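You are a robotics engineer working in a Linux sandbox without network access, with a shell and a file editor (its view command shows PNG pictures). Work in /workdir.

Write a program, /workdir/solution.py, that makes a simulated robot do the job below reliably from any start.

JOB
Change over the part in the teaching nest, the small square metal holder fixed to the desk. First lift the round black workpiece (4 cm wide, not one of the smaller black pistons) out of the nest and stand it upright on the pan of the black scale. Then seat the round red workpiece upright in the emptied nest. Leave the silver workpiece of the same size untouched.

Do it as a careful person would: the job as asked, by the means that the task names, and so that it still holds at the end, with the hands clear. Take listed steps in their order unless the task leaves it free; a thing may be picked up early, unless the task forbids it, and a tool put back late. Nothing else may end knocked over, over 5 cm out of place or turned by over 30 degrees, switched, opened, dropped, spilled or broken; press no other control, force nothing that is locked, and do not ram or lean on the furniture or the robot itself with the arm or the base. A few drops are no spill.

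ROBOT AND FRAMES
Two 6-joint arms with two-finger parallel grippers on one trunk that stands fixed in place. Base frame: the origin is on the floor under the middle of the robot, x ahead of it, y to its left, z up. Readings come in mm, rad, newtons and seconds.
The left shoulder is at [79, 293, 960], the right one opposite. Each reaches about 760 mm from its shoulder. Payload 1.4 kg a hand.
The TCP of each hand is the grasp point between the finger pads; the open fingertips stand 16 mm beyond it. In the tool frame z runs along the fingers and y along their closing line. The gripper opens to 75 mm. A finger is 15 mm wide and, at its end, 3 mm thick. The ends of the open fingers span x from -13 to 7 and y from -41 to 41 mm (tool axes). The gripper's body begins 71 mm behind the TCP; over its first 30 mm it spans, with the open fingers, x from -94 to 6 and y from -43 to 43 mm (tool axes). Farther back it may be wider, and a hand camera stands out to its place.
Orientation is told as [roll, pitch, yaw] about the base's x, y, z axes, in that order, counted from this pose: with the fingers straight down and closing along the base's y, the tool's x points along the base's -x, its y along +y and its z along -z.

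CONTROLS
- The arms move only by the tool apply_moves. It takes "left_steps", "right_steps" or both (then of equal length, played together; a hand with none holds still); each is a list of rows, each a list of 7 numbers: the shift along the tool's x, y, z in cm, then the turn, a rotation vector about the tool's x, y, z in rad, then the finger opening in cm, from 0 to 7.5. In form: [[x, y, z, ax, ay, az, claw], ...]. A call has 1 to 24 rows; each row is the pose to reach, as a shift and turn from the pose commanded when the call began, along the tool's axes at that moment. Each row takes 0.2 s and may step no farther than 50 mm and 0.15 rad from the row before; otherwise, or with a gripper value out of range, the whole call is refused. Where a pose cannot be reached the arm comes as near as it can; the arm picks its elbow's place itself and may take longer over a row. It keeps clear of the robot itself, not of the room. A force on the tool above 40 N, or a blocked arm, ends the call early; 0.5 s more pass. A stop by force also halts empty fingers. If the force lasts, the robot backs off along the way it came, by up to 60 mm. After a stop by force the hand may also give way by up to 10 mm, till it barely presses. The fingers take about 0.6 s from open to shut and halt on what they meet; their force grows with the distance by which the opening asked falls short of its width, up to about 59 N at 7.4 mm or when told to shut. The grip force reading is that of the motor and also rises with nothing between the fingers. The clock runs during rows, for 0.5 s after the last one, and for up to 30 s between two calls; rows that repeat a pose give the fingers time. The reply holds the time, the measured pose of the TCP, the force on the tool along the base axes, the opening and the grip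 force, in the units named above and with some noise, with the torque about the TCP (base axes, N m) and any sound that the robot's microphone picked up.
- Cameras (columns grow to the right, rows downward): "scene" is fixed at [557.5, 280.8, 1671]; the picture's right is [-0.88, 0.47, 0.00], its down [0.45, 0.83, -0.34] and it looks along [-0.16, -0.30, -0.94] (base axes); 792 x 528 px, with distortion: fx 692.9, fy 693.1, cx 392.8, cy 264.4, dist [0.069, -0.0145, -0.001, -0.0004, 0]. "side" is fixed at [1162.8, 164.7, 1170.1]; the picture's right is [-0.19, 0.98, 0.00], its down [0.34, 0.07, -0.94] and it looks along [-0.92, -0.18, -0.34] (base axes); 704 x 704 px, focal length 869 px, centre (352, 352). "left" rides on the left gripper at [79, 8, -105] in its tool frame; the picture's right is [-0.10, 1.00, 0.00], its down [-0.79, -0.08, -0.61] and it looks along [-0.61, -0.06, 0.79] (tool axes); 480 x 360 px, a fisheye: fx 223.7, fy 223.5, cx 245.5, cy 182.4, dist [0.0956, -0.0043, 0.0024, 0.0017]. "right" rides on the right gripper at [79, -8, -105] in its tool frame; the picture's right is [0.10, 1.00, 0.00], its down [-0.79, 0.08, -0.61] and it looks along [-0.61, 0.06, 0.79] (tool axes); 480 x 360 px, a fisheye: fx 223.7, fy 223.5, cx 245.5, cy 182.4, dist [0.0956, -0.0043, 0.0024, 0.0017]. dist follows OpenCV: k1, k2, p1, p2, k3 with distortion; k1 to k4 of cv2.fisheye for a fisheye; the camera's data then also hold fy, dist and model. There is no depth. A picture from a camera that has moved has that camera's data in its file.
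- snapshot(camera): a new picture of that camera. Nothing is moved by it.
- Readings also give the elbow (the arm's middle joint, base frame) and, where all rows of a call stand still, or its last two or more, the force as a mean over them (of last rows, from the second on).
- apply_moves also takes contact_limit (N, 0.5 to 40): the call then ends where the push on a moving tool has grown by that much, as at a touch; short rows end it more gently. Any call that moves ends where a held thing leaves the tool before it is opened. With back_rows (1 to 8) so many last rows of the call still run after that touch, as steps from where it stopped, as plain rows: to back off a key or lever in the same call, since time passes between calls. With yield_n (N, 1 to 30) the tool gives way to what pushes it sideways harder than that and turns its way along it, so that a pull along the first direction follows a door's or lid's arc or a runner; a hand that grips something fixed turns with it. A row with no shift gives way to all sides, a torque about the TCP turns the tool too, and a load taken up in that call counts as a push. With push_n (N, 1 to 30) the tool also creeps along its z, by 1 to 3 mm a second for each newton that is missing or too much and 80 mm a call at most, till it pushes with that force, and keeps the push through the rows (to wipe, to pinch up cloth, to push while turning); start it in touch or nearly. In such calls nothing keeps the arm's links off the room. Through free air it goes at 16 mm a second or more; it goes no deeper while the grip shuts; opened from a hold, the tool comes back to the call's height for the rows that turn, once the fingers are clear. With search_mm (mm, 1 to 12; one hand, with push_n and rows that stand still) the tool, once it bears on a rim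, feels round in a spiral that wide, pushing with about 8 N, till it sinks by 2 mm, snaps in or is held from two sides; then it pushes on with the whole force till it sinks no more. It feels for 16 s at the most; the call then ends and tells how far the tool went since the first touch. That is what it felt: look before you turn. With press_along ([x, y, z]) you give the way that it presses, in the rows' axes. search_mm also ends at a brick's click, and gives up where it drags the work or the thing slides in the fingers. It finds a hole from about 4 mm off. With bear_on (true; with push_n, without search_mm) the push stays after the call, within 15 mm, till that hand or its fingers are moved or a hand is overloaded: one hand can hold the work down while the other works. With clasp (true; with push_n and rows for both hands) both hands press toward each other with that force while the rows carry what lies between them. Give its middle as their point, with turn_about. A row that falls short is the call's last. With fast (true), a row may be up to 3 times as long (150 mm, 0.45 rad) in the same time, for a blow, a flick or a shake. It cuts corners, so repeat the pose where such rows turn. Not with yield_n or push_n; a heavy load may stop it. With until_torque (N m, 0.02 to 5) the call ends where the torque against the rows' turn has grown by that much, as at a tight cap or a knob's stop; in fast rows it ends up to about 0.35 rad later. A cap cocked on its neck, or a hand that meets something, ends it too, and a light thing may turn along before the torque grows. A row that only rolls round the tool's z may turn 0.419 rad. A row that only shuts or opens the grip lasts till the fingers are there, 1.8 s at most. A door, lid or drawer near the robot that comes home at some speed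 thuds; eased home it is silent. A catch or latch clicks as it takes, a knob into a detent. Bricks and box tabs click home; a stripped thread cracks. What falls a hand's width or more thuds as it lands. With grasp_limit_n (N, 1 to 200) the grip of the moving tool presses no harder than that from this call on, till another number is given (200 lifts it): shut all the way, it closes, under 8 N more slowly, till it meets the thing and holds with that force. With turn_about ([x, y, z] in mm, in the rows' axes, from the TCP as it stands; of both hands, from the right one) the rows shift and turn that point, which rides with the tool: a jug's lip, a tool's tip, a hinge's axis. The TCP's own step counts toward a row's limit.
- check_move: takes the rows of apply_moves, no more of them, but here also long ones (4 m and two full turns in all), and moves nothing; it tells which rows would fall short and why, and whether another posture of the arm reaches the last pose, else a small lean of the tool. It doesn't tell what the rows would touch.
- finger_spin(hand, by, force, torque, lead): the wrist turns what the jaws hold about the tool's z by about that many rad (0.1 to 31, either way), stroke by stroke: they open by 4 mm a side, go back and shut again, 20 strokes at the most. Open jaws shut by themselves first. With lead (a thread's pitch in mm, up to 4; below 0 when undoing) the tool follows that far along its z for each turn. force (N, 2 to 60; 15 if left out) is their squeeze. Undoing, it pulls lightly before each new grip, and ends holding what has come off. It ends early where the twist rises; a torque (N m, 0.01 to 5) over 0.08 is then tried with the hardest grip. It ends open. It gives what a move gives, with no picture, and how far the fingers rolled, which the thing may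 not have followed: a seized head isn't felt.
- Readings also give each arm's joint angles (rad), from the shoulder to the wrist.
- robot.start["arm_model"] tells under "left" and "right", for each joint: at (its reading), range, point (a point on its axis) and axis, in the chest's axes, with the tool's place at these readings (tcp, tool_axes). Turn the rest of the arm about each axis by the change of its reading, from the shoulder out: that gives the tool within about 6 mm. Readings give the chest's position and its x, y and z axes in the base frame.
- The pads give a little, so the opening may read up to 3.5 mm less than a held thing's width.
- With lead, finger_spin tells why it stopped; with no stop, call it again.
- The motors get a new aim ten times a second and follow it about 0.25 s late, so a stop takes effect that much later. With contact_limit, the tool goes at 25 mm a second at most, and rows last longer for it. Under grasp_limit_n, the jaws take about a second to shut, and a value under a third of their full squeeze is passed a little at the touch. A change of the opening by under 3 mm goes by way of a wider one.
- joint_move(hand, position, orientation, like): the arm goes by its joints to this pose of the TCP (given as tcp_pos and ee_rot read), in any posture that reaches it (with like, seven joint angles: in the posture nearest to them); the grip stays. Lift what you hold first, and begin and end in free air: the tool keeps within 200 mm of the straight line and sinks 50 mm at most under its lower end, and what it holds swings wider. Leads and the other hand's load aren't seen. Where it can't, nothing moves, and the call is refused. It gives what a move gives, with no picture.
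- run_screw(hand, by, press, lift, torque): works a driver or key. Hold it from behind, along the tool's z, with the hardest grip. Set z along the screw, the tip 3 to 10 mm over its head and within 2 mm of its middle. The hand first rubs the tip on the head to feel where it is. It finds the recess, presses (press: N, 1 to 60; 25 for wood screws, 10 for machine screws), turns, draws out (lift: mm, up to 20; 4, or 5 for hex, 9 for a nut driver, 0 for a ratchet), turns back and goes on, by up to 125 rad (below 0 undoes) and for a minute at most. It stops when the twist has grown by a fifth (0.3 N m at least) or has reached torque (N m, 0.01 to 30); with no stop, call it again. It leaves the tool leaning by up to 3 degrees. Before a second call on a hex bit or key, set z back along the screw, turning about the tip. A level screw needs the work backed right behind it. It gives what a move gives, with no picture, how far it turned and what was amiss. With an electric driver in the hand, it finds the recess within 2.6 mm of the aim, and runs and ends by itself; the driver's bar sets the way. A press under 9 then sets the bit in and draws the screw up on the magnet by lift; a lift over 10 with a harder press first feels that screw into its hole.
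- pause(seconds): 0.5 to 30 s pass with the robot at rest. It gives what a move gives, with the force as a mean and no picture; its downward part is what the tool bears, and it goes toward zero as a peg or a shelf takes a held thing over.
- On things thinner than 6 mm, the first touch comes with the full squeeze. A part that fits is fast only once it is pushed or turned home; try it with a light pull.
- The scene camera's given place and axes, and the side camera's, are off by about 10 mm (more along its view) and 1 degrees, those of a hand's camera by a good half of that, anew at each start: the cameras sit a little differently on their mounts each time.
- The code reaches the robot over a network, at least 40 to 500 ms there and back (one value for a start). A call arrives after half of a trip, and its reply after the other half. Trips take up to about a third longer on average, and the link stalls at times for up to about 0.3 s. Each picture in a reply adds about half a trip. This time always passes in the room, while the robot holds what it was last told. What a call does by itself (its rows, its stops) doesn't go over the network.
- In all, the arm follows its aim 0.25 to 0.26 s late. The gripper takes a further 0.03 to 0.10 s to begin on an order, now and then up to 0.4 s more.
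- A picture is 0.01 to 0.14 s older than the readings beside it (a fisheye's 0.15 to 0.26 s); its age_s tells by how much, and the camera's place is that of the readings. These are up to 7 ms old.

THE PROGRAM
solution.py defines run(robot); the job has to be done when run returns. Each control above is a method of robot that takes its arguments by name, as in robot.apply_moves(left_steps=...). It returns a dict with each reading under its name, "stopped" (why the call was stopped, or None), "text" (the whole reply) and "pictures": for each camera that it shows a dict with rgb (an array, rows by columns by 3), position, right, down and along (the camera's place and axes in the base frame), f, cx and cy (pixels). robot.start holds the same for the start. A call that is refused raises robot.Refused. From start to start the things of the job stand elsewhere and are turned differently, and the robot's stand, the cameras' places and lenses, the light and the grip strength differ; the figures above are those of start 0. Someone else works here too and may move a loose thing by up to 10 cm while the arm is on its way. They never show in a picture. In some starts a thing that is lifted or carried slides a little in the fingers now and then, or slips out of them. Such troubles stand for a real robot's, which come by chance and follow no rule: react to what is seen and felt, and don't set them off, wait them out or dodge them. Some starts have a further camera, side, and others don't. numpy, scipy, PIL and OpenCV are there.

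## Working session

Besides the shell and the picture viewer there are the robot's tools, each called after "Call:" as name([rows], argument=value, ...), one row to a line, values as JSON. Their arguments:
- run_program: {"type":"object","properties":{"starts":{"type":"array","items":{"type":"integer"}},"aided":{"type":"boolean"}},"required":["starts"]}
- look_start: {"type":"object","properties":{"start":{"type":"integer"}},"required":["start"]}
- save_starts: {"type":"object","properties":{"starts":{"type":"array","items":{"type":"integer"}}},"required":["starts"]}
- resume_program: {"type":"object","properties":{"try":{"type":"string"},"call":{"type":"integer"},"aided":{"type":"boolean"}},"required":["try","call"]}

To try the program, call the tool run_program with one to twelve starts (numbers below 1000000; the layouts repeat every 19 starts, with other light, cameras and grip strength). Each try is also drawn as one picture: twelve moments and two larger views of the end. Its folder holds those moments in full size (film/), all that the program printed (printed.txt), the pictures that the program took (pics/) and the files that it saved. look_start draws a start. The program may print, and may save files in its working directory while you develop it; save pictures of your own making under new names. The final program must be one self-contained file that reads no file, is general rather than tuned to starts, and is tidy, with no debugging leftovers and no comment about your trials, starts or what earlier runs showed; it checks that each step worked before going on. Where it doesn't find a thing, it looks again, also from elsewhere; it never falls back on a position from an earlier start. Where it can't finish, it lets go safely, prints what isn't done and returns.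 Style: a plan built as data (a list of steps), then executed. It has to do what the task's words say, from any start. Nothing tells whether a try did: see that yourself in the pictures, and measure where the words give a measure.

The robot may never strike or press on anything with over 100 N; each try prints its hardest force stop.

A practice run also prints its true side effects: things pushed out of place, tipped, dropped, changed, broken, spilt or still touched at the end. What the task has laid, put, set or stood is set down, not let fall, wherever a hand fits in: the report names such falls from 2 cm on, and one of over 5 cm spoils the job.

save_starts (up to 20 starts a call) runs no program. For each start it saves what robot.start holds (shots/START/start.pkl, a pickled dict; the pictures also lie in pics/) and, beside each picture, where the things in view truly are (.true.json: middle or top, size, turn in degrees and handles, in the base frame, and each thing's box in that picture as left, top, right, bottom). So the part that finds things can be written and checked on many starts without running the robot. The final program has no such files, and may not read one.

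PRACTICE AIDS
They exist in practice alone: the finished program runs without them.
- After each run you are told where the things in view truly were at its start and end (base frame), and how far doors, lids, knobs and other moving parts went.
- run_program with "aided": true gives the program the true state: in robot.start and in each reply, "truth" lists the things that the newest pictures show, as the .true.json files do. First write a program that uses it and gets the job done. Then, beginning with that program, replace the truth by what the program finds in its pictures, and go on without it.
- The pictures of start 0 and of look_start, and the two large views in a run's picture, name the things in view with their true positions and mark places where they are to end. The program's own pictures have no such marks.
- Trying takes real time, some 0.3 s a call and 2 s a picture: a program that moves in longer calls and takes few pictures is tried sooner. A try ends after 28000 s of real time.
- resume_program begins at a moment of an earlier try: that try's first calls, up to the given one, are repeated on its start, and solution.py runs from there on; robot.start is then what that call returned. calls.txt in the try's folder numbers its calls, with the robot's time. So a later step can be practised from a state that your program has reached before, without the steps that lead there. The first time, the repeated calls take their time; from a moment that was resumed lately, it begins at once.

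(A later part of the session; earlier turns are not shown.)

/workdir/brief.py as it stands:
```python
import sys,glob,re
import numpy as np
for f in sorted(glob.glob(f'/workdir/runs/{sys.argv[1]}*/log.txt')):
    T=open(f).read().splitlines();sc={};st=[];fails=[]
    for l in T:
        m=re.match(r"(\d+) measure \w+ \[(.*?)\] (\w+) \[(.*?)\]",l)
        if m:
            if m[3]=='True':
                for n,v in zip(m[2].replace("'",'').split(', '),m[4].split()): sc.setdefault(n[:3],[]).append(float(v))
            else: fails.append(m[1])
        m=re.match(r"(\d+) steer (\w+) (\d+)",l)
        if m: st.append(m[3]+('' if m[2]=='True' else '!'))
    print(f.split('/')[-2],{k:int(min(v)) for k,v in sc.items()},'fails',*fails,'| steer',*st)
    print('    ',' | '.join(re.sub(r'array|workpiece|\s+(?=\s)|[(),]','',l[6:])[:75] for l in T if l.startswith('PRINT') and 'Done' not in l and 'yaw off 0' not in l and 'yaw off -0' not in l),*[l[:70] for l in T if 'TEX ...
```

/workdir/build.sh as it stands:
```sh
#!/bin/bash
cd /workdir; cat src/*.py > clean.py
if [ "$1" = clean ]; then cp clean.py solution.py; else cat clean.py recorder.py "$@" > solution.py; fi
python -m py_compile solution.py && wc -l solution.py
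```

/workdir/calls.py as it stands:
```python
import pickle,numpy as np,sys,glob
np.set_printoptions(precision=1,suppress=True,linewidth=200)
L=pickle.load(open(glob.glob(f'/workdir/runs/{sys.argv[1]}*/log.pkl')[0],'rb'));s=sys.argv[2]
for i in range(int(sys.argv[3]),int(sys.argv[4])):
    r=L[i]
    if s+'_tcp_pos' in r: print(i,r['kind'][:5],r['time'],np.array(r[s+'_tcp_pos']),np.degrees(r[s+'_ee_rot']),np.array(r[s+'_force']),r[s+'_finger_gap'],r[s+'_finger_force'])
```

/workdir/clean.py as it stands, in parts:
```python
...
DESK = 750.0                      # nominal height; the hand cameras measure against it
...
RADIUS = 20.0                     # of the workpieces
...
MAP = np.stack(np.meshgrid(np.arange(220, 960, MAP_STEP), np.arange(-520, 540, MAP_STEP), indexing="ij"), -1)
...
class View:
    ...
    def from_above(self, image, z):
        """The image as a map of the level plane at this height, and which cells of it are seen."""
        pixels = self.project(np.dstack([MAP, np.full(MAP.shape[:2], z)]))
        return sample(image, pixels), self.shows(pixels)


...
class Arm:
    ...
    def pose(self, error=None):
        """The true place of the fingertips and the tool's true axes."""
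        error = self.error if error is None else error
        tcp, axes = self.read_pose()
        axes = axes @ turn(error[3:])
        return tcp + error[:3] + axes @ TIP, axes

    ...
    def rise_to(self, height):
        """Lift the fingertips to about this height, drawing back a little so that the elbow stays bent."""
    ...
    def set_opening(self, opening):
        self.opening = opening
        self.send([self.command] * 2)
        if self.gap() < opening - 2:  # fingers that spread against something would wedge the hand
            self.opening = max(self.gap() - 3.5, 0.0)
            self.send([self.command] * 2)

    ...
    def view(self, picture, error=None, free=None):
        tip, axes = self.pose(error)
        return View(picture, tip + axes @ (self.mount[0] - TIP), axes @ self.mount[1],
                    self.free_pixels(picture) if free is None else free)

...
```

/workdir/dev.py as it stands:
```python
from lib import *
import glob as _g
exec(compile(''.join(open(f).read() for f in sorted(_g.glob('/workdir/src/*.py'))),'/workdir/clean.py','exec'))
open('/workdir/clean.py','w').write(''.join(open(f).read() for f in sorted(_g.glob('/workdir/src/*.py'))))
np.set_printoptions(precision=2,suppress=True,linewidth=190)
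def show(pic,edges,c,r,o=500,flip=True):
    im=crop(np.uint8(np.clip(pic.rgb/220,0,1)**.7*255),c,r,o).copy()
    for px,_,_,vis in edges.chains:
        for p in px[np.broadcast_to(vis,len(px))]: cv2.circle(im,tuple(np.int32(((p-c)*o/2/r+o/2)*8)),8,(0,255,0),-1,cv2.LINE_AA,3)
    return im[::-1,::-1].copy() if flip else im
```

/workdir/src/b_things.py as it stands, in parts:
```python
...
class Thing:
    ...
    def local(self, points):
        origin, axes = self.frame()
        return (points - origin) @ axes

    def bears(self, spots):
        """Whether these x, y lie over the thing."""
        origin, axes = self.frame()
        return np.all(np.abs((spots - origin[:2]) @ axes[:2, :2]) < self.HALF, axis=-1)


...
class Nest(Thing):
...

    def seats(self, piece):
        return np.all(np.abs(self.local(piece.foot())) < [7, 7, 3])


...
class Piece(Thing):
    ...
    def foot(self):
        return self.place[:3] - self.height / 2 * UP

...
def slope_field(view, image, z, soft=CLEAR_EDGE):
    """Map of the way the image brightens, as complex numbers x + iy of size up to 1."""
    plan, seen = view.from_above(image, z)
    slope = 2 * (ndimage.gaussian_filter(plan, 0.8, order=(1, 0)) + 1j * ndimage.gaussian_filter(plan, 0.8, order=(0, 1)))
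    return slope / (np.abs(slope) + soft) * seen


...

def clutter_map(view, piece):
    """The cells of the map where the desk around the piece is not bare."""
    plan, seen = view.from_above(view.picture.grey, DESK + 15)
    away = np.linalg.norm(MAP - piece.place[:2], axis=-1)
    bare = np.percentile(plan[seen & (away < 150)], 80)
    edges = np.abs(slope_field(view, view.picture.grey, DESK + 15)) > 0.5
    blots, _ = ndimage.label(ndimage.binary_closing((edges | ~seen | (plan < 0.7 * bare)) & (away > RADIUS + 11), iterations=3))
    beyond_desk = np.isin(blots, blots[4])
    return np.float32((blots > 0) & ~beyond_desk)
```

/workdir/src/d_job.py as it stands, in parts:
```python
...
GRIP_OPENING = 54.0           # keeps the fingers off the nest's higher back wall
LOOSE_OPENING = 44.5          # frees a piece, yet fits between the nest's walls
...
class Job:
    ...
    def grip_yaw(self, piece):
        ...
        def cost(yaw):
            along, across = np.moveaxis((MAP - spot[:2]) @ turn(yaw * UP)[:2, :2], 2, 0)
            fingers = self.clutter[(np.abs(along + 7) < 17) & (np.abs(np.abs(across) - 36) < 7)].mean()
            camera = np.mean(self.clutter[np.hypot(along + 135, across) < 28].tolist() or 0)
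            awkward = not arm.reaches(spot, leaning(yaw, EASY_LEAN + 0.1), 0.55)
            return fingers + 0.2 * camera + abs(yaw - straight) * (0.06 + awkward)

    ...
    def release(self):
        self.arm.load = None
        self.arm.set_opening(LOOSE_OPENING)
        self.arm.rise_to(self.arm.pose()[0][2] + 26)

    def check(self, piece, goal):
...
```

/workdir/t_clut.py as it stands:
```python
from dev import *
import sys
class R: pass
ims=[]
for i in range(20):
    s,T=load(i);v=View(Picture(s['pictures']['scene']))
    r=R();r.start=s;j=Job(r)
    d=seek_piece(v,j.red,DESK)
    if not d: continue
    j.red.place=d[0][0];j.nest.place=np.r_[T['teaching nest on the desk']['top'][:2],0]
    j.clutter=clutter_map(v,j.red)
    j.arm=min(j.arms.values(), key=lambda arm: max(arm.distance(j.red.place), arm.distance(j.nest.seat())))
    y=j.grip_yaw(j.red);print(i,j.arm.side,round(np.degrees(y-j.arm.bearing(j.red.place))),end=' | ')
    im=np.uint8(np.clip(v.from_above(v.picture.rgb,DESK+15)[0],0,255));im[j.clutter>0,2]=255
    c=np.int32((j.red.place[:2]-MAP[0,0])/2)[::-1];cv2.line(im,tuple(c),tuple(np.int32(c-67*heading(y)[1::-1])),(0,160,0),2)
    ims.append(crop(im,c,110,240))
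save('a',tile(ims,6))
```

View /workdir/pics/a.png

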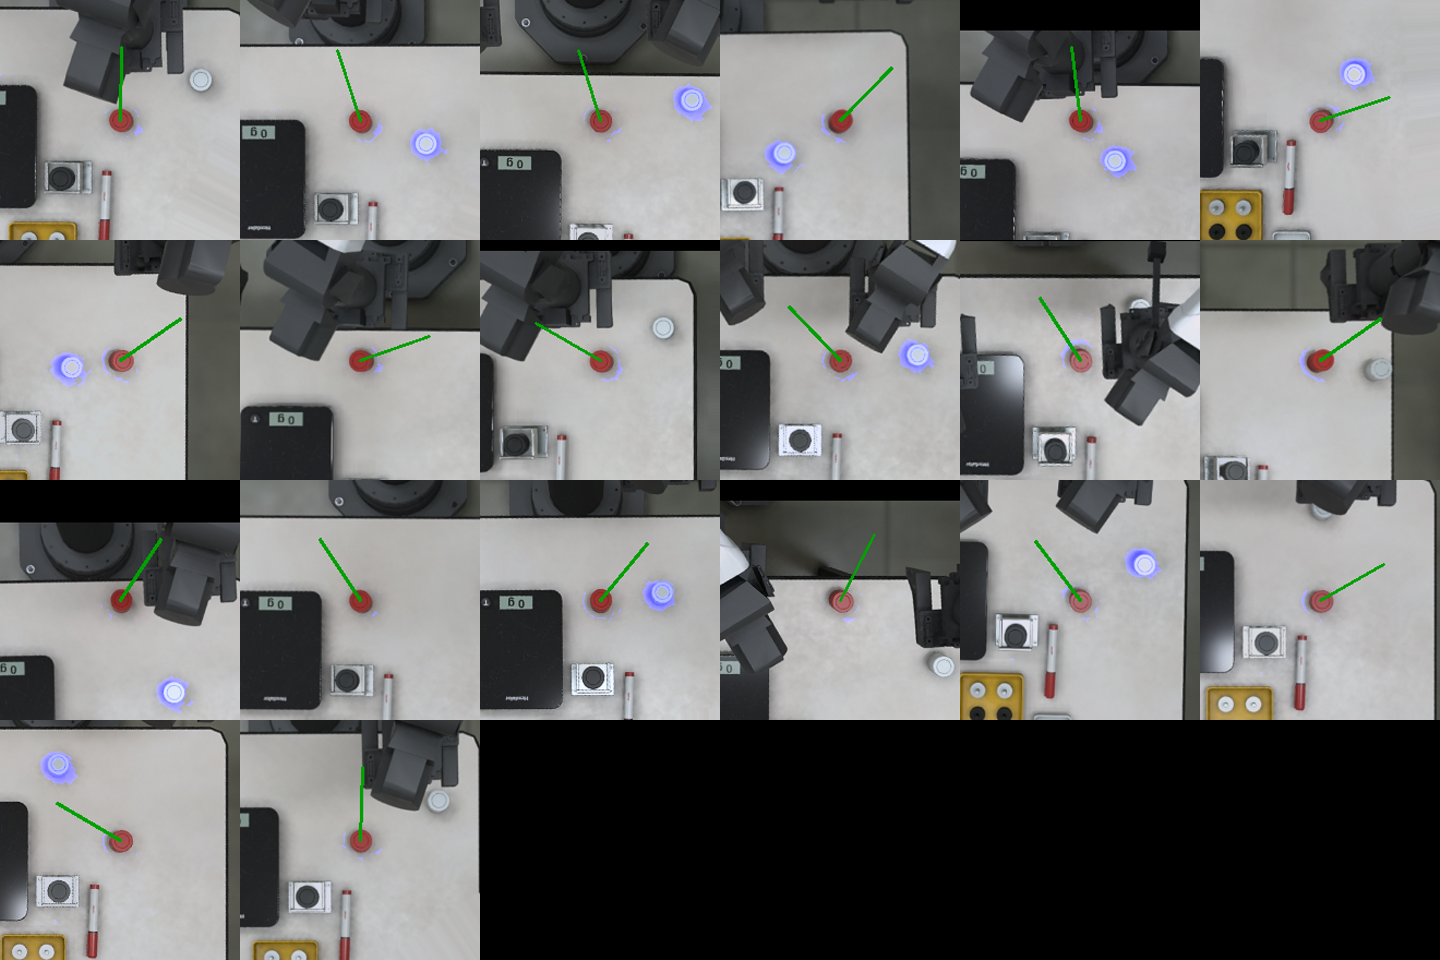

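```bash
cd /workdir; python - <<'E'
p='src/b_things.py'; s=open(p).read()
i=s.index('def clutter_map')
s=s[:i]+'''def clutter_map(view, piece):
    """1 for each cell of the map where something other than the piece stands on the desk, else 0."""
    plan, seen = view.from_above(view.picture.grey, DESK + 15)
    away = np.linalg.norm(MAP - piece.place[:2], axis=-1)
    bright = seen & (plan > 0.7 * np.percentile(plan[seen & (away < 150)], 80))
    bare = ndimage.binary_opening(bright & (np.abs(slope_field(view, view.picture.grey, DESK + 15)) < 0.5), iterations=4)
    desk = np.zeros(bare.shape, np.uint8)
    if bare.any():
        cv2.fillConvexPoly(desk, cv2.convexHull(cv2.findNonZero(np.uint8(bare))), 1)
    return np.float32(ndimage.binary_opening((desk > 0) & seen & ~bare & (away > RADIUS + 8), iterations=3))
'''
open(p,'w').write(s)
E
python t_clut.py
```

```text
0 left -80 | 1 left 30 | 2 left 40 | 3 left 0 | 4 left 40 | 5 left 40 | 6 left 0 | 7 left -50 | 8 right 50 | 9 right 10 | 10 right 20 | 11 left 0 | 12 left 80 | 13 right 0 | 14 left 0 | 15 left 40 | 16 right 0 | 17 left 0 | 18 right -20 | 19 left 40 | 
```

View /workdir/pics/a.png

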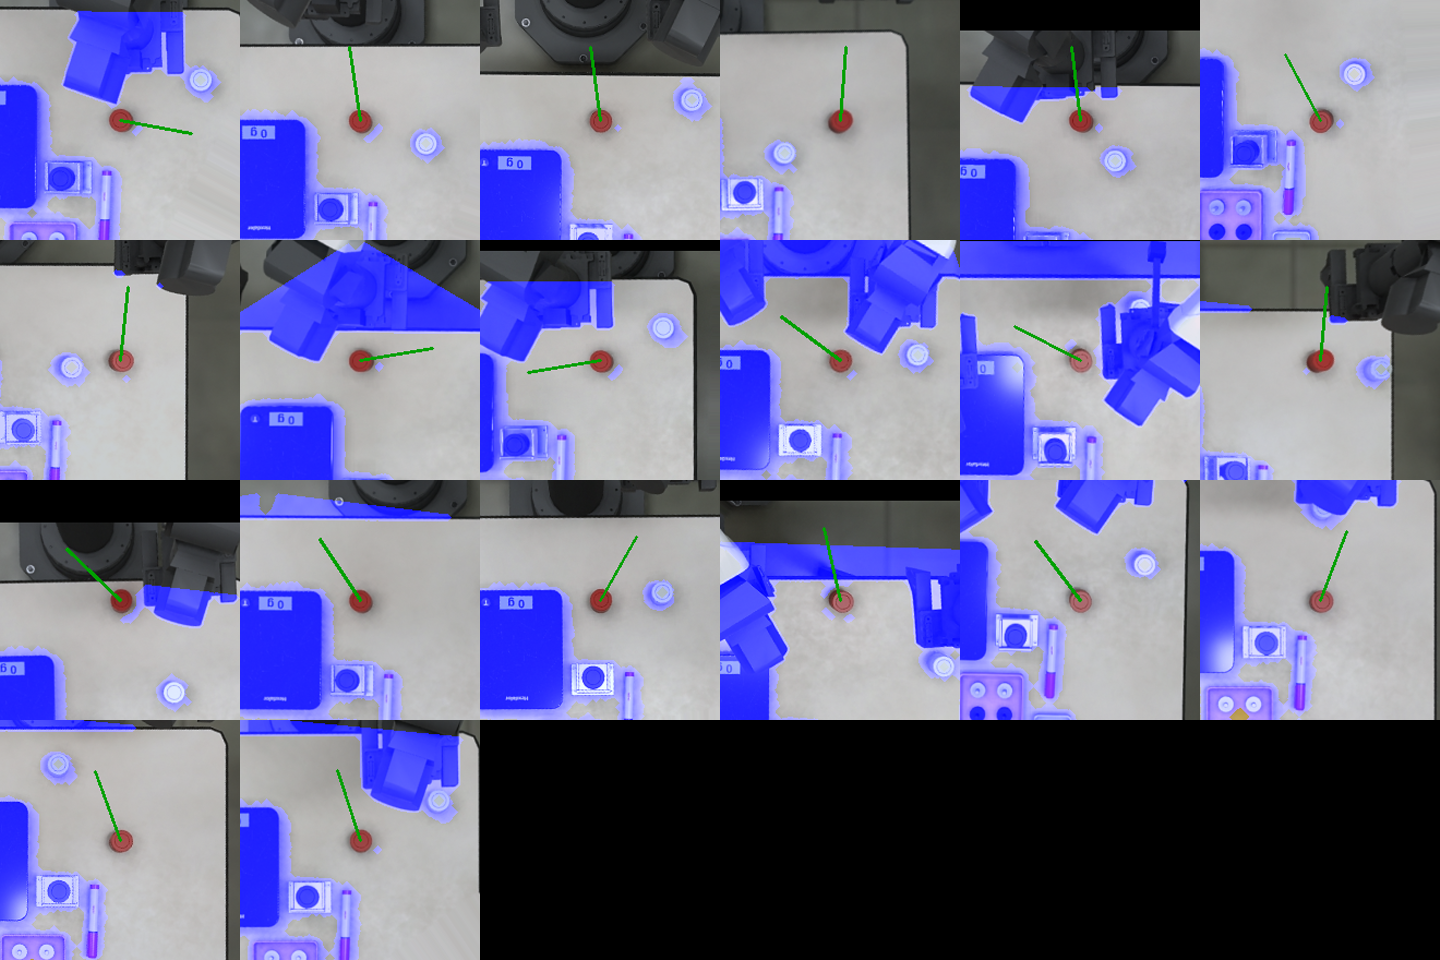

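```bash
cd /workdir; python - <<'E'
p='src/b_things.py'; s=open(p).read()
s=s.replace('''    desk = np.zeros(bare.shape, np.uint8)
    if bare.any():
        cv2.fillConvexPoly(desk, cv2.convexHull(cv2.findNonZero(np.uint8(bare))), 1)
''','''    parts, _ = ndimage.label(bare)
    widest = np.uint8(parts == np.bincount(parts[bare], minlength=1).argmax())
    desk = cv2.fillConvexPoly(0 * widest, cv2.convexHull(cv2.findNonZero(widest)), 1)
''').replace("(away > RADIUS + 8), iterations=3)","(away > RADIUS + 8), iterations=4)")
open(p,'w').write(s)
p='src/d_job.py'; s=open(p).read()
s=s.replace("return fingers + 0.2 * camera + abs","return max(fingers, 0.15) + 0.05 * camera + abs")
open(p,'w').write(s)
E
python t_clut.py; ./build.sh
```

```text
0 left 0 | 1 left 0 | 2 left 0 | 3 left 0 | 4 left 0 | 5 left 0 | 6 left 0 | 7 left 0 | 8 right 0 | 9 right 0 | 10 right 0 | 11 left 0 | 12 left 70 | 13 right 0 | 14 left 0 | 15 left 0 | 16 right 0 | 17 left 0 | 18 right 0 | 19 left 30 | 1139 solution.py
```

Call:
run_program(starts=[0,5,7,10,15,16])

```text
start 0: the program ran to its end; ended at 167 s after 142 calls; force stops 0; side effects: none; picture: runs/013_start0/film.png
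truly, at the start (base frame, mm): black workpiece middle [585.0, 35.0, 799.0], turned -90.0 degrees; parts scale pan top [548.0, -105.0, 768.0], turned -90.0 degrees; red workpiece middle [483.0, 130.0, 762.0], turned -30.0 degrees; teaching nest on the desk top [585.0, 35.0, 788.0], turned -90.0 degrees; silver workpiece middle [411.0, 271.0, 762.0], turned 92.0 degrees; parts scale tare button middle [444.0, -160.0, 769.0], slid to -0.0 (shut 0.0, open 2.0); parts scale middle [530.0, -105.0, 759.0], turned -90.0 degrees; marker pen middle [640.0, 100.0, 759.0], turned -2.0 degrees; silver piston middle [697.0, 15.0, 764.0], turned -90.0 degrees
truly, at the end (base frame, mm): black workpiece middle [551.0, -102.0, 779.0], turned -94.0 degrees; parts scale pan top [548.0, -105.0, 768.0], turned -90.0 degrees; red workpiece middle [587.0, 34.0, 800.0], turned -35.0 degrees; teaching nest on the desk top [585.0, 35.0, 788.0], turned -90.0 degrees; silver workpiece middle [411.0, 271.0, 762.0], turned 92.0 degrees; parts scale tare button middle [444.0, -160.0, 769.0], slid to -0.0 (shut 0.0, open 2.0); parts scale middle [530.0, -105.0, 759.0], turned -90.0 degrees; cross screwdriver middle [585.0, -540.0, 765.0], turned -87.0 degrees
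truly, parts that move: parts scale tare button slides from 0 (shut) to 2 (open) mm: -0 at the start, -0 to -0 on the way, -0 at the end; swing key slides from 0 (shut) to 2 (open) mm: -0 at the start, -0 to -0 on the way, -0 at the end; feed key slides from 0 (shut) to 2 (open) mm: -0 at the start, -0 to -0 on the way, -0 at the end; test key slides from 0 (shut) to 2 (open) mm: -0 at the start, -0 to -0 on the way, -0 at the end
Done.

start 5: the program ran to its end; ended at 175 s after 119 calls; force stops 0; side effects: none; picture: runs/013_start5/film.png
truly, at the start (base frame, mm): black workpiece middle [685.0, 35.0, 799.0], turned -90.0 degrees; parts scale pan top [648.0, -105.0, 768.0], turned -90.0 degrees; red workpiece middle [635.0, 161.0, 762.0], turned 71.0 degrees; teaching nest on the desk top [685.0, 35.0, 788.0], turned -90.0 degrees; silver workpiece middle [548.0, 223.0, 762.0], turned 135.0 degrees; parts scale tare button middle [544.0, -160.0, 769.0], slid to -0.0 (shut 0.0, open 2.0); parts scale middle [630.0, -105.0, 759.0], turned -90.0 degrees
truly, at the end (base frame, mm): black workpiece middle [644.0, -106.0, 779.0], turned -103.0 degrees; parts scale pan top [648.0, -105.0, 768.0], turned -90.0 degrees; red workpiece middle [683.0, 34.0, 800.0], turned 62.0 degrees; teaching nest on the desk top [685.0, 35.0, 788.0], turned -90.0 degrees; silver workpiece middle [548.0, 223.0, 762.0], turned 135.0 degrees; parts scale tare button middle [544.0, -160.0, 769.0], slid to -0.0 (shut 0.0, open 2.0)
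truly, parts that move: parts scale tare button slides from 0 (shut) to 2 (open) mm: -0 at the start, -0 to -0 on the way, -0 at the end; feed key slides from 0 (shut) to 2 (open) mm: -0 at the start, -0 to -0 on the way, -0 at the end
Done.

start 7: the program ran to its end; ended at 219 s after 163 calls; force stops 0; side effects: none; picture: runs/013_start7/film.png
truly, at the start (base frame, mm): black workpiece middle [685.0, 85.0, 799.0], turned -90.0 degrees; parts scale pan top [648.0, -55.0, 768.0], turned -90.0 degrees; red workpiece middle [438.0, 80.0, 762.0], turned 14.0 degrees; teaching nest on the desk top [685.0, 85.0, 788.0], turned -90.0 degrees; silver workpiece middle [489.0, 346.0, 762.0], turned 42.0 degrees; parts scale tare button middle [544.0, -110.0, 769.0], slid to -0.0 (shut 0.0, open 2.0); parts scale middle [630.0, -55.0, 759.0], turned -90.0 degrees
truly, at the end (base frame, mm): black workpiece middle [646.0, -60.0, 779.0], turned -103.0 degrees; parts scale pan top [648.0, -55.0, 768.0], turned -90.0 degrees; red workpiece middle [685.0, 85.0, 800.0], turned 10.0 degrees; teaching nest on the desk top [685.0, 85.0, 788.0], turned -90.0 degrees; silver workpiece middle [489.0, 346.0, 762.0], turned 42.0 degrees; parts scale tare button middle [544.0, -110.0, 769.0], slid to -0.0 (shut 0.0, open 2.0)
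truly, parts that move: parts scale tare button slides from 0 (shut) to 2 (open) mm: -0 at the start, -0 to -0 on the way, -0 at the end; feed key slides from 0 (shut) to 2 (open) mm: -0 at the start, -0 to -0 on the way, -0 at the end
Trouble in 'pick up the red workpiece': the left hand was stopped: stopped in row 9 (left hand): the held thing left the tool; the commanded pose is now the measured one
Done.

start 10: the program ran to its end; ended at 170 s after 147 calls; force stops 0; side effects: none; picture: runs/013_start10/film.png
truly, at the start (base frame, mm): black workpiece middle [585.0, -15.0, 799.0], turned -90.0 degrees; parts scale pan top [548.0, -155.0, 768.0], turned -90.0 degrees; red workpiece middle [431.0, 33.0, 762.0], turned -165.0 degrees; teaching nest on the desk top [585.0, -15.0, 788.0], turned -90.0 degrees; silver workpiece middle [337.0, 140.0, 762.0], turned -89.0 degrees; parts scale tare button middle [444.0, -210.0, 769.0], slid to -0.0 (shut 0.0, open 2.0); parts scale middle [530.0, -155.0, 759.0], turned -90.0 degrees; marker pen middle [640.0, 50.0, 759.0], turned -2.0 degrees; grey workpiece pallet middle [645.0, -350.0, 756.0], turned -90.0 degrees; silver piston middle [697.0, -85.0, 764.0], turned -90.0 degrees
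truly, at the end (base frame, mm): black workpiece middle [552.0, -155.0, 779.0], turned -99.0 degrees; parts scale pan top [548.0, -155.0, 768.0], turned -90.0 degrees; red workpiece middle [586.0, -16.0, 800.0], turned -165.0 degrees; teaching nest on the desk top [585.0, -15.0, 788.0], turned -90.0 degrees; silver workpiece middle [337.0, 140.0, 762.0], turned -89.0 degrees; parts scale tare button middle [444.0, -210.0, 769.0], slid to -0.0 (shut 0.0, open 2.0); parts scale middle [530.0, -155.0, 759.0], turned -90.0 degrees
truly, parts that move: parts scale tare button slides from 0 (shut) to 2 (open) mm: -0 at the start, -0 to -0 on the way, -0 at the end; feed key slides from 0 (shut) to 2 (open) mm: -0 at the start, -0 to -0 on the way, -0 at the end; swing key slides from 0 (shut) to 2 (open) mm: -0 at the start, -0 to -0 on the way, -0 at the end; test key slides from 0 (shut) to 2 (open) mm: -0 at the start, -0 to -0 on the way, -0 at the end; laptop space key slides from 0 (shut) to 1 (open) mm: -0 at the start, -0 to -0 on the way, -0 at the end
Trouble in 'pick up the red workpiece': the red workpiece isn't where it was
Done.

start 15: the program ran to its end; ended at 149 s after 121 calls; force stops 0; side effects: none; picture: runs/013_start15/film.png
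truly, at the start (base frame, mm): black workpiece middle [679.0, 31.0, 799.0], turned 13.0 degrees; parts scale pan top [648.0, -105.0, 768.0], turned -90.0 degrees; red workpiece middle [420.0, 115.0, 762.0], turned -15.0 degrees; teaching nest on the desk top [685.0, 35.0, 788.0], turned -90.0 degrees; silver workpiece middle [540.0, 302.0, 762.0], turned 28.0 degrees; parts scale tare button middle [544.0, -160.0, 769.0], slid to -0.0 (shut 0.0, open 2.0); parts scale middle [630.0, -105.0, 759.0], turned -90.0 degrees
truly, at the end (base frame, mm): black workpiece middle [652.0, -105.0, 779.0], turned 7.0 degrees; parts scale pan top [648.0, -105.0, 768.0], turned -90.0 degrees; red workpiece middle [680.0, 36.0, 800.0], turned -33.0 degrees; teaching nest on the desk top [685.0, 35.0, 788.0], turned -90.0 degrees; silver workpiece middle [540.0, 302.0, 762.0], turned 28.0 degrees; parts scale tare button middle [544.0, -160.0, 769.0], slid to -0.0 (shut 0.0, open 2.0)
truly, parts that move: parts scale tare button slides from 0 (shut) to 2 (open) mm: -0 at the start, -0 to -0 on the way, -0 at the end; feed key slides from 0 (shut) to 2 (open) mm: -0 at the start, -0 to -0 on the way, -0 at the end; swing key slides from 0 (shut) to 2 (open) mm: -0 at the start, -0 to -0 on the way, -0 at the end
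Done.

start 16: the program ran to its end; ended at 185 s after 151 calls; force stops 0; side effects: none; picture: runs/013_start16/film.png
truly, at the start (base frame, mm): black workpiece middle [635.0, -15.0, 799.0], turned -90.0 degrees; parts scale pan top [598.0, -155.0, 768.0], turned -90.0 degrees; red workpiece middle [576.0, 102.0, 762.0], turned -118.0 degrees; teaching nest on the desk top [635.0, -15.0, 788.0], turned -90.0 degrees; silver workpiece middle [506.0, 218.0, 762.0], turned 33.0 degrees; parts scale tare button middle [494.0, -210.0, 769.0], slid to -0.0 (shut 0.0, open 2.0); parts scale middle [580.0, -155.0, 759.0], turned -90.0 degrees; marker pen middle [690.0, 50.0, 759.0], turned -2.0 degrees
truly, at the end (base frame, mm): black workpiece middle [603.0, -154.0, 779.0], turned -98.0 degrees; parts scale pan top [598.0, -155.0, 768.0], turned -90.0 degrees; red workpiece middle [637.0, -14.0, 800.0], turned -128.0 degrees; teaching nest on the desk top [635.0, -15.0, 788.0], turned -90.0 degrees; silver workpiece middle [506.0, 218.0, 762.0], turned 33.0 degrees; parts scale tare button middle [494.0, -210.0, 769.0], slid to -0.0 (shut 0.0, open 2.0); parts scale middle [580.0, -155.0, 759.0], turned -90.0 degrees
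truly, parts that move: parts scale tare button slides from 0 (shut) to 2 (open) mm: -0 at the start, -0 to -0 on the way, -0 at the end; feed key slides from 0 (shut) to 2 (open) mm: -0 at the start, -0 to -0 on the way, -0 at the end; swing key slides from 0 (shut) to 2 (open) mm: -0 at the start, -0 to -0 on the way, -0 at the end
Trouble in 'lift the black workpiece out of the nest': the fingers don't hold the black workpiece
Trouble in 'pick up the red workpiece': the red workpiece isn't where it was
Done.
```

```bash
cd /workdir; python brief.py 013; tail -32 runs/013_start15/log.txt | cut -c1-200; python calls.py 013_start15 left 100 118
```

```text
013_start0 {'bla': 66, 'nes': 59, 'sca': 81, 'red': 89} fails | steer 3 2 4 2 3 3 3 1 4 6 3
     12 yaw off -6.0 | 54 down [ 1.2 3. -0.4] | 58 left [21.7 4.5 17. ] | 62 red  [[485. 138. 762.] 0.81] | 109 down [ 1.8 -3. -0.4] | 133 down [ 2.1 -1.7 -0.3] | 137 left [ 2.6 -2. -0.9] | 141 black  [[ 554. -101. 779.] 0.78] | 142 red  [[591. 37. 800.] 0.74]
013_start10 {'bla': 69, 'nes': 55, 'sca': 85, 'red': 88} fails 86 89 | steer 3 2 4 2 3 2 3 2
     24 yaw off -1.0 | 66 down [ 1.5 0.1 -0.3] | 70 left [22.8 2. 16.9] | 74 red  [[439. 49. 762.] 0.96] | 81 yaw off 10.0 | 89 Trouble in 'pick up the red ': the red  isn't where it was | 95 red  [[504. 119. 762.] 0.96] | 96 yaw off -10.0 | 138 down [ 2.3 -2. -0.5] | 142 left [ 3.7 -2.7 -1.6] | 146 black  [[ 559. -141. 779.] 0.89] | 147 red  [[595. -1. 800.] 0.97]
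013_start15 {'bla': 55, 'nes': 59, 'sca': 85, 'red': 79} fails 14 | steer 5 2 4 2 3 3 3 2
     12 yaw off -3.0 | 56 down [ 1.3 -0.5 -0.3] | 60 left [21.2 1. 17.5] | 64 red  [[404. 120. 762.] 0.93] | 71 yaw off 20.0 | 111 down [ 1.5 -0.8 0.3] | 116 left [-3.8 0.6 -0.5] | 120 black  [[628. -95. 779.] 0.69] | 121 red  [[657. 42. 800.] 0.85]
013_start16 {'bla': 67, 'nes': 58, 'sca': 85, 'red': 86} fails 96 98 | steer 3 3 3 4 2 3 2 2 1
     31 Trouble in 'lift the black  out of the nest': the fingers don't hold the | 37 black  [[627. -23. 799.] 0.83] | 81 down [ 1.9 0.7 -0.1] | 85 left [22.1 1.8 17. ] | 89 red  [[581. 96. 762.] 0.97] | 98 Trouble in 'pick up the red ': the red  isn't where it was | 104 red  [[549. 43. 762.] 0.95] | 142 down [1.3 0.5 0.8] | 146 left [ 1.6 1.3 -0.1] | 150 black  [[ 602. -158. 779.] 0.72] | 151 red  [[639. -21. 800.] 0.9]
013_start5 {'bla': 63, 'nes': 65, 'sca': 75, 'red': 87} fails | steer 3 2 2 3 3 3 1 3
     55 down [ 1.1 -3.7 -1.2] | 59 left [18.4 -3.9 16.3] | 63 red  [[633. 180. 762.] 0.95] | 110 down [ 1.5 -2.7 -0.1] | 114 left [-1. -2.1 -0.5] | 118 black  [[641. -84. 779.] 0.7 [ 537. -132. 779.] 0.53] | 119 red  [[680. 53. 800.] 0.88]
013_start7 {'bla': 71, 'nes': 66, 'sca': 72, 'red': 92} fails | steer 4 2 4 2 5 7 3 3 1 5
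     61 down [ 5.1 -5.5 -1.6] | 66 left [20.9 -5.2 16.3] | 70 red  [[445. 67. 762.] 0.89] | 89 Trouble in 'pick up the red ': the left hand was stopped: stopped in row | 95 red  [[437. 72. 762.] 0.92] | 96 yaw off 20.0 | 153 down [ 2. -1.3 -0. ] | 158 left [ 1.9 -0.9 -0.7] | 162 black  [[653. -75. 779.] 0.83] | 163 red  [[693. 71. 800.] 0.93]
74 glide [401.6 117.7 812.5] miss [-3.6  1.4 -0.6]
76 measure left ['red w'] True [97.] err [0.  0.  4.8] [ 1.5  0.1 -1.3] tip [398.  118.9 809.1] [-7.4 39.7] [array([426.4, 114.9])]
77 glide [422.4 115.4 786.5] miss [-3.2  0.6  0.6]
79 measure left ['red w'] True [96.] err [0.  0.  3.9] [ 2.   0.2 -1.7] tip [419.2 115.9 786.2] [-7.2 39.7] [array([425.3, 114.7])]
80 steer True 3 miss [-0.6  0.4 -0.4] lead [ 2.9 -0.5 -0.7]
84 measure left ['red w'] True [96.] err [0.  0.  3.1] [ 2.   0.5 -1.7] tip [424.5 115.  763.4] [-7.4 38.8] [array([424. , 113.5])]
87 glide [411.2 116.3 844.5] miss [-3.4  3.7 -8.8]
89 load 0.97 [10.7 -0.2 15.6] [ 0.2 39.7] gap 38.6
90 glide [608.   65.2 845.4] miss [-2.8 -0.6  0.9]
92 load 0.95 [10.7 -0.2 15.6] [ 0.9 38.8] gap 38.6
92 measure left ['nest'] True [67.] err [-16.7  11.5   2.2] [ 5.1  2.4 -2.1] tip [587.7  75.5 845.6] [-24.4  40.1] [array([662.6,  41.6])]
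93 glide [660.2  41.4 837.9] miss [-0.9  2.9  1.4]
95 load 0.95 [10.6 -0.2 15.8] [ 0.4 39.8] gap 38.6
95 measure left ['nest'] True [71.] err [-27.   12.1   1.6] [ 1.5 -0.1 -2.2] tip [650.1  45.4 839.3] [-20.6  47.4] [array([662.6,  41.6])]
96 steer True 3 miss [-1.7 -0.7  0.6] lead [ 3.7  1.2 -0.9]
100 load 0.95 [10.7 -0.2 15.9] [ 0.6 39.2] gap 38.6
100 measure left ['nest'] True [65.] err [-28.    9.4   1.6] [ 1.4  0.1 -2. ] tip [657.1  38.4 826. ] [-22.4  48.4] [array([662.6,  41.6])]
101 steer True 3 miss [-0.8  0.2  0.5] lead [ 2.1  0.9 -2.1]
105 load 0.91 [10.6 -0.4 16. ] [ 0.4 39.2] gap 38.6
105 measure left ['nest'] True [64.] err [-27.6   9.8   1.2] [ 1.3  0.1 -2. ] tip [659.7  42.4 811.2] [-23.1  48. ] [array([662.6,  41.6])]
106 steer True 2 miss [ 0.1 -0.2 -3.2] lead [2.5 0.3 2.2]
108 touch None 2 miss [ 0.4 -0.8  0.3] [0.4]
111 load 0.77 [ 9.9 -0.6 16.9] [-0.7 39.8] gap 38.6
111 measure left ['nest'] True [61.] err [-27.3  10.2   1.2] [ 1.6  0.1 -1.9] tip [663.6  41.5 806.6] [-23.5  48.8] [array([662.6,  41.6])]
PRINT 111 down [ 1.5 -0.8  0.3]
113 glide [657.1  44.3 844.9] miss [ -0.3  -0.3 -11.1]
116 measure left ['red w', 'nest'] True [79. 70.] err [-27.3  11.5   1. ] [ 1.5  0.  -2. ] tip [656.2  44.8 833.9] [-23.4  48.4] [array([658.8,  42.2]), array([662.6,  41.6])]
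PRINT 116 left [-3.8  0.6 -0.5]
117 glide [650.1  47.5 867. ] miss [ -0.1   1.3 -12.6]
PRINT 120 black workpiece [(array([628., -95., 779.]), 0.69)]
PRINT 121 red workpiece [(array([657.,  42., 800.]), 0.85)]
PRINT 121 Done.
101 apply 125.7 [682.2  33.7 839.3] [  4.4 -49.1 -26.4] [-5.6  2.2  0.7] 38.6 54.7
102 apply 126.9 [682.1  34.1 833.6] [  4.2 -48.4 -26.2] [-0.8 -1.   0.3] 38.6 55.0
103 apply 127.9 [680.7  35.3 826.3] [  3.6 -48.  -26.1] [ 6.3 -2.9  1. ] 38.6 55.7
104 pause 129.0 [680.7  35.4 825.9] [  3.6 -48.  -26.1] [0.  0.4 1. ] 38.6 54.8
106 apply 130.5 [681.4  36.1 823.7] [  3.6 -47.9 -26. ] [-8.2  2.   0.7] 38.6 55.0
107 apply 131.5 [683.5  34.8 820.8] [  3.4 -48.5 -26. ] [-2.4  0.7  0.8] 38.6 55.0
108 apply 132.6 [683.7  34.7 820.9] [  3.3 -48.6 -26. ] [ 0.9 -0.8 -0.4] 38.6 55.1
109 apply 133.6 [684.2  34.3 821.3] [  3.3 -48.8 -26. ] [-0.3  0.1  0.9] 38.6 54.9
110 pause 134.7 [684.2  34.4 821.2] [  3.3 -48.8 -26. ] [-0.9 -0.4  1.2] 38.6 54.9
112 apply 136.2 [684.6  34.1 821.5] [  3.5 -48.9 -26.1] [-4.9  1.1  0.8] 44.2 0.1
113 apply 137.9 [677.4  36.8 848.5] [  3.5 -48.4 -26.1] [-6.3  2.4 -1.4] 44.2 0.0
114 pause 139.1 [676.7  36.3 848.7] [  3.5 -48.4 -26.2] [ 1.3 -0.9 -0.5] 44.2 0.1
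115 pause 140.1 [676.8  36.3 848.8] [  3.5 -48.4 -26.2] [ 1.7  0.  -0.8] 44.2 0.1
117 apply 142.2 [670.8  40.1 869.4] [  3.5 -47.6 -26.1] [-7.3  2.6 -2.5] 44.2 0.2
```

```bash
cd /workdir; python - <<'E'
p='src/d_job.py'; s=open(p).read()
s=s.replace('''        self.arm.load = None
        self.arm.set_opening(LOOSE_OPENING)
        self.arm.rise_to(self.arm.pose()[0][2] + 26)
''','''        arm, tip = self.arm, self.arm.pose()[0]
        arm.load = None
        arm.set_opening(LOOSE_OPENING)
        if not self.nest.between_walls(tip):
            arm.set_opening(GRIP_OPENING)
        arm.rise_to(tip[2] + 26)
''')
open(p,'w').write(s)
p='src/b_things.py'; s=open(p).read()
s=s.replace('''    def seats(self, piece):
        return np.all(np.abs(self.local(piece.foot())) < [7, 7, 3])
''','''    def between_walls(self, tip):
        return self.place is not None and self.bears(tip[:2]) and tip[2] < self.base + self.WALL + 4

    def seats(self, piece):
        return np.all(np.abs(self.local(piece.foot())) < [7, 7, 3])
''')
open(p,'w').write(s)
E
./build.sh
```

```text
1145 solution.py
```

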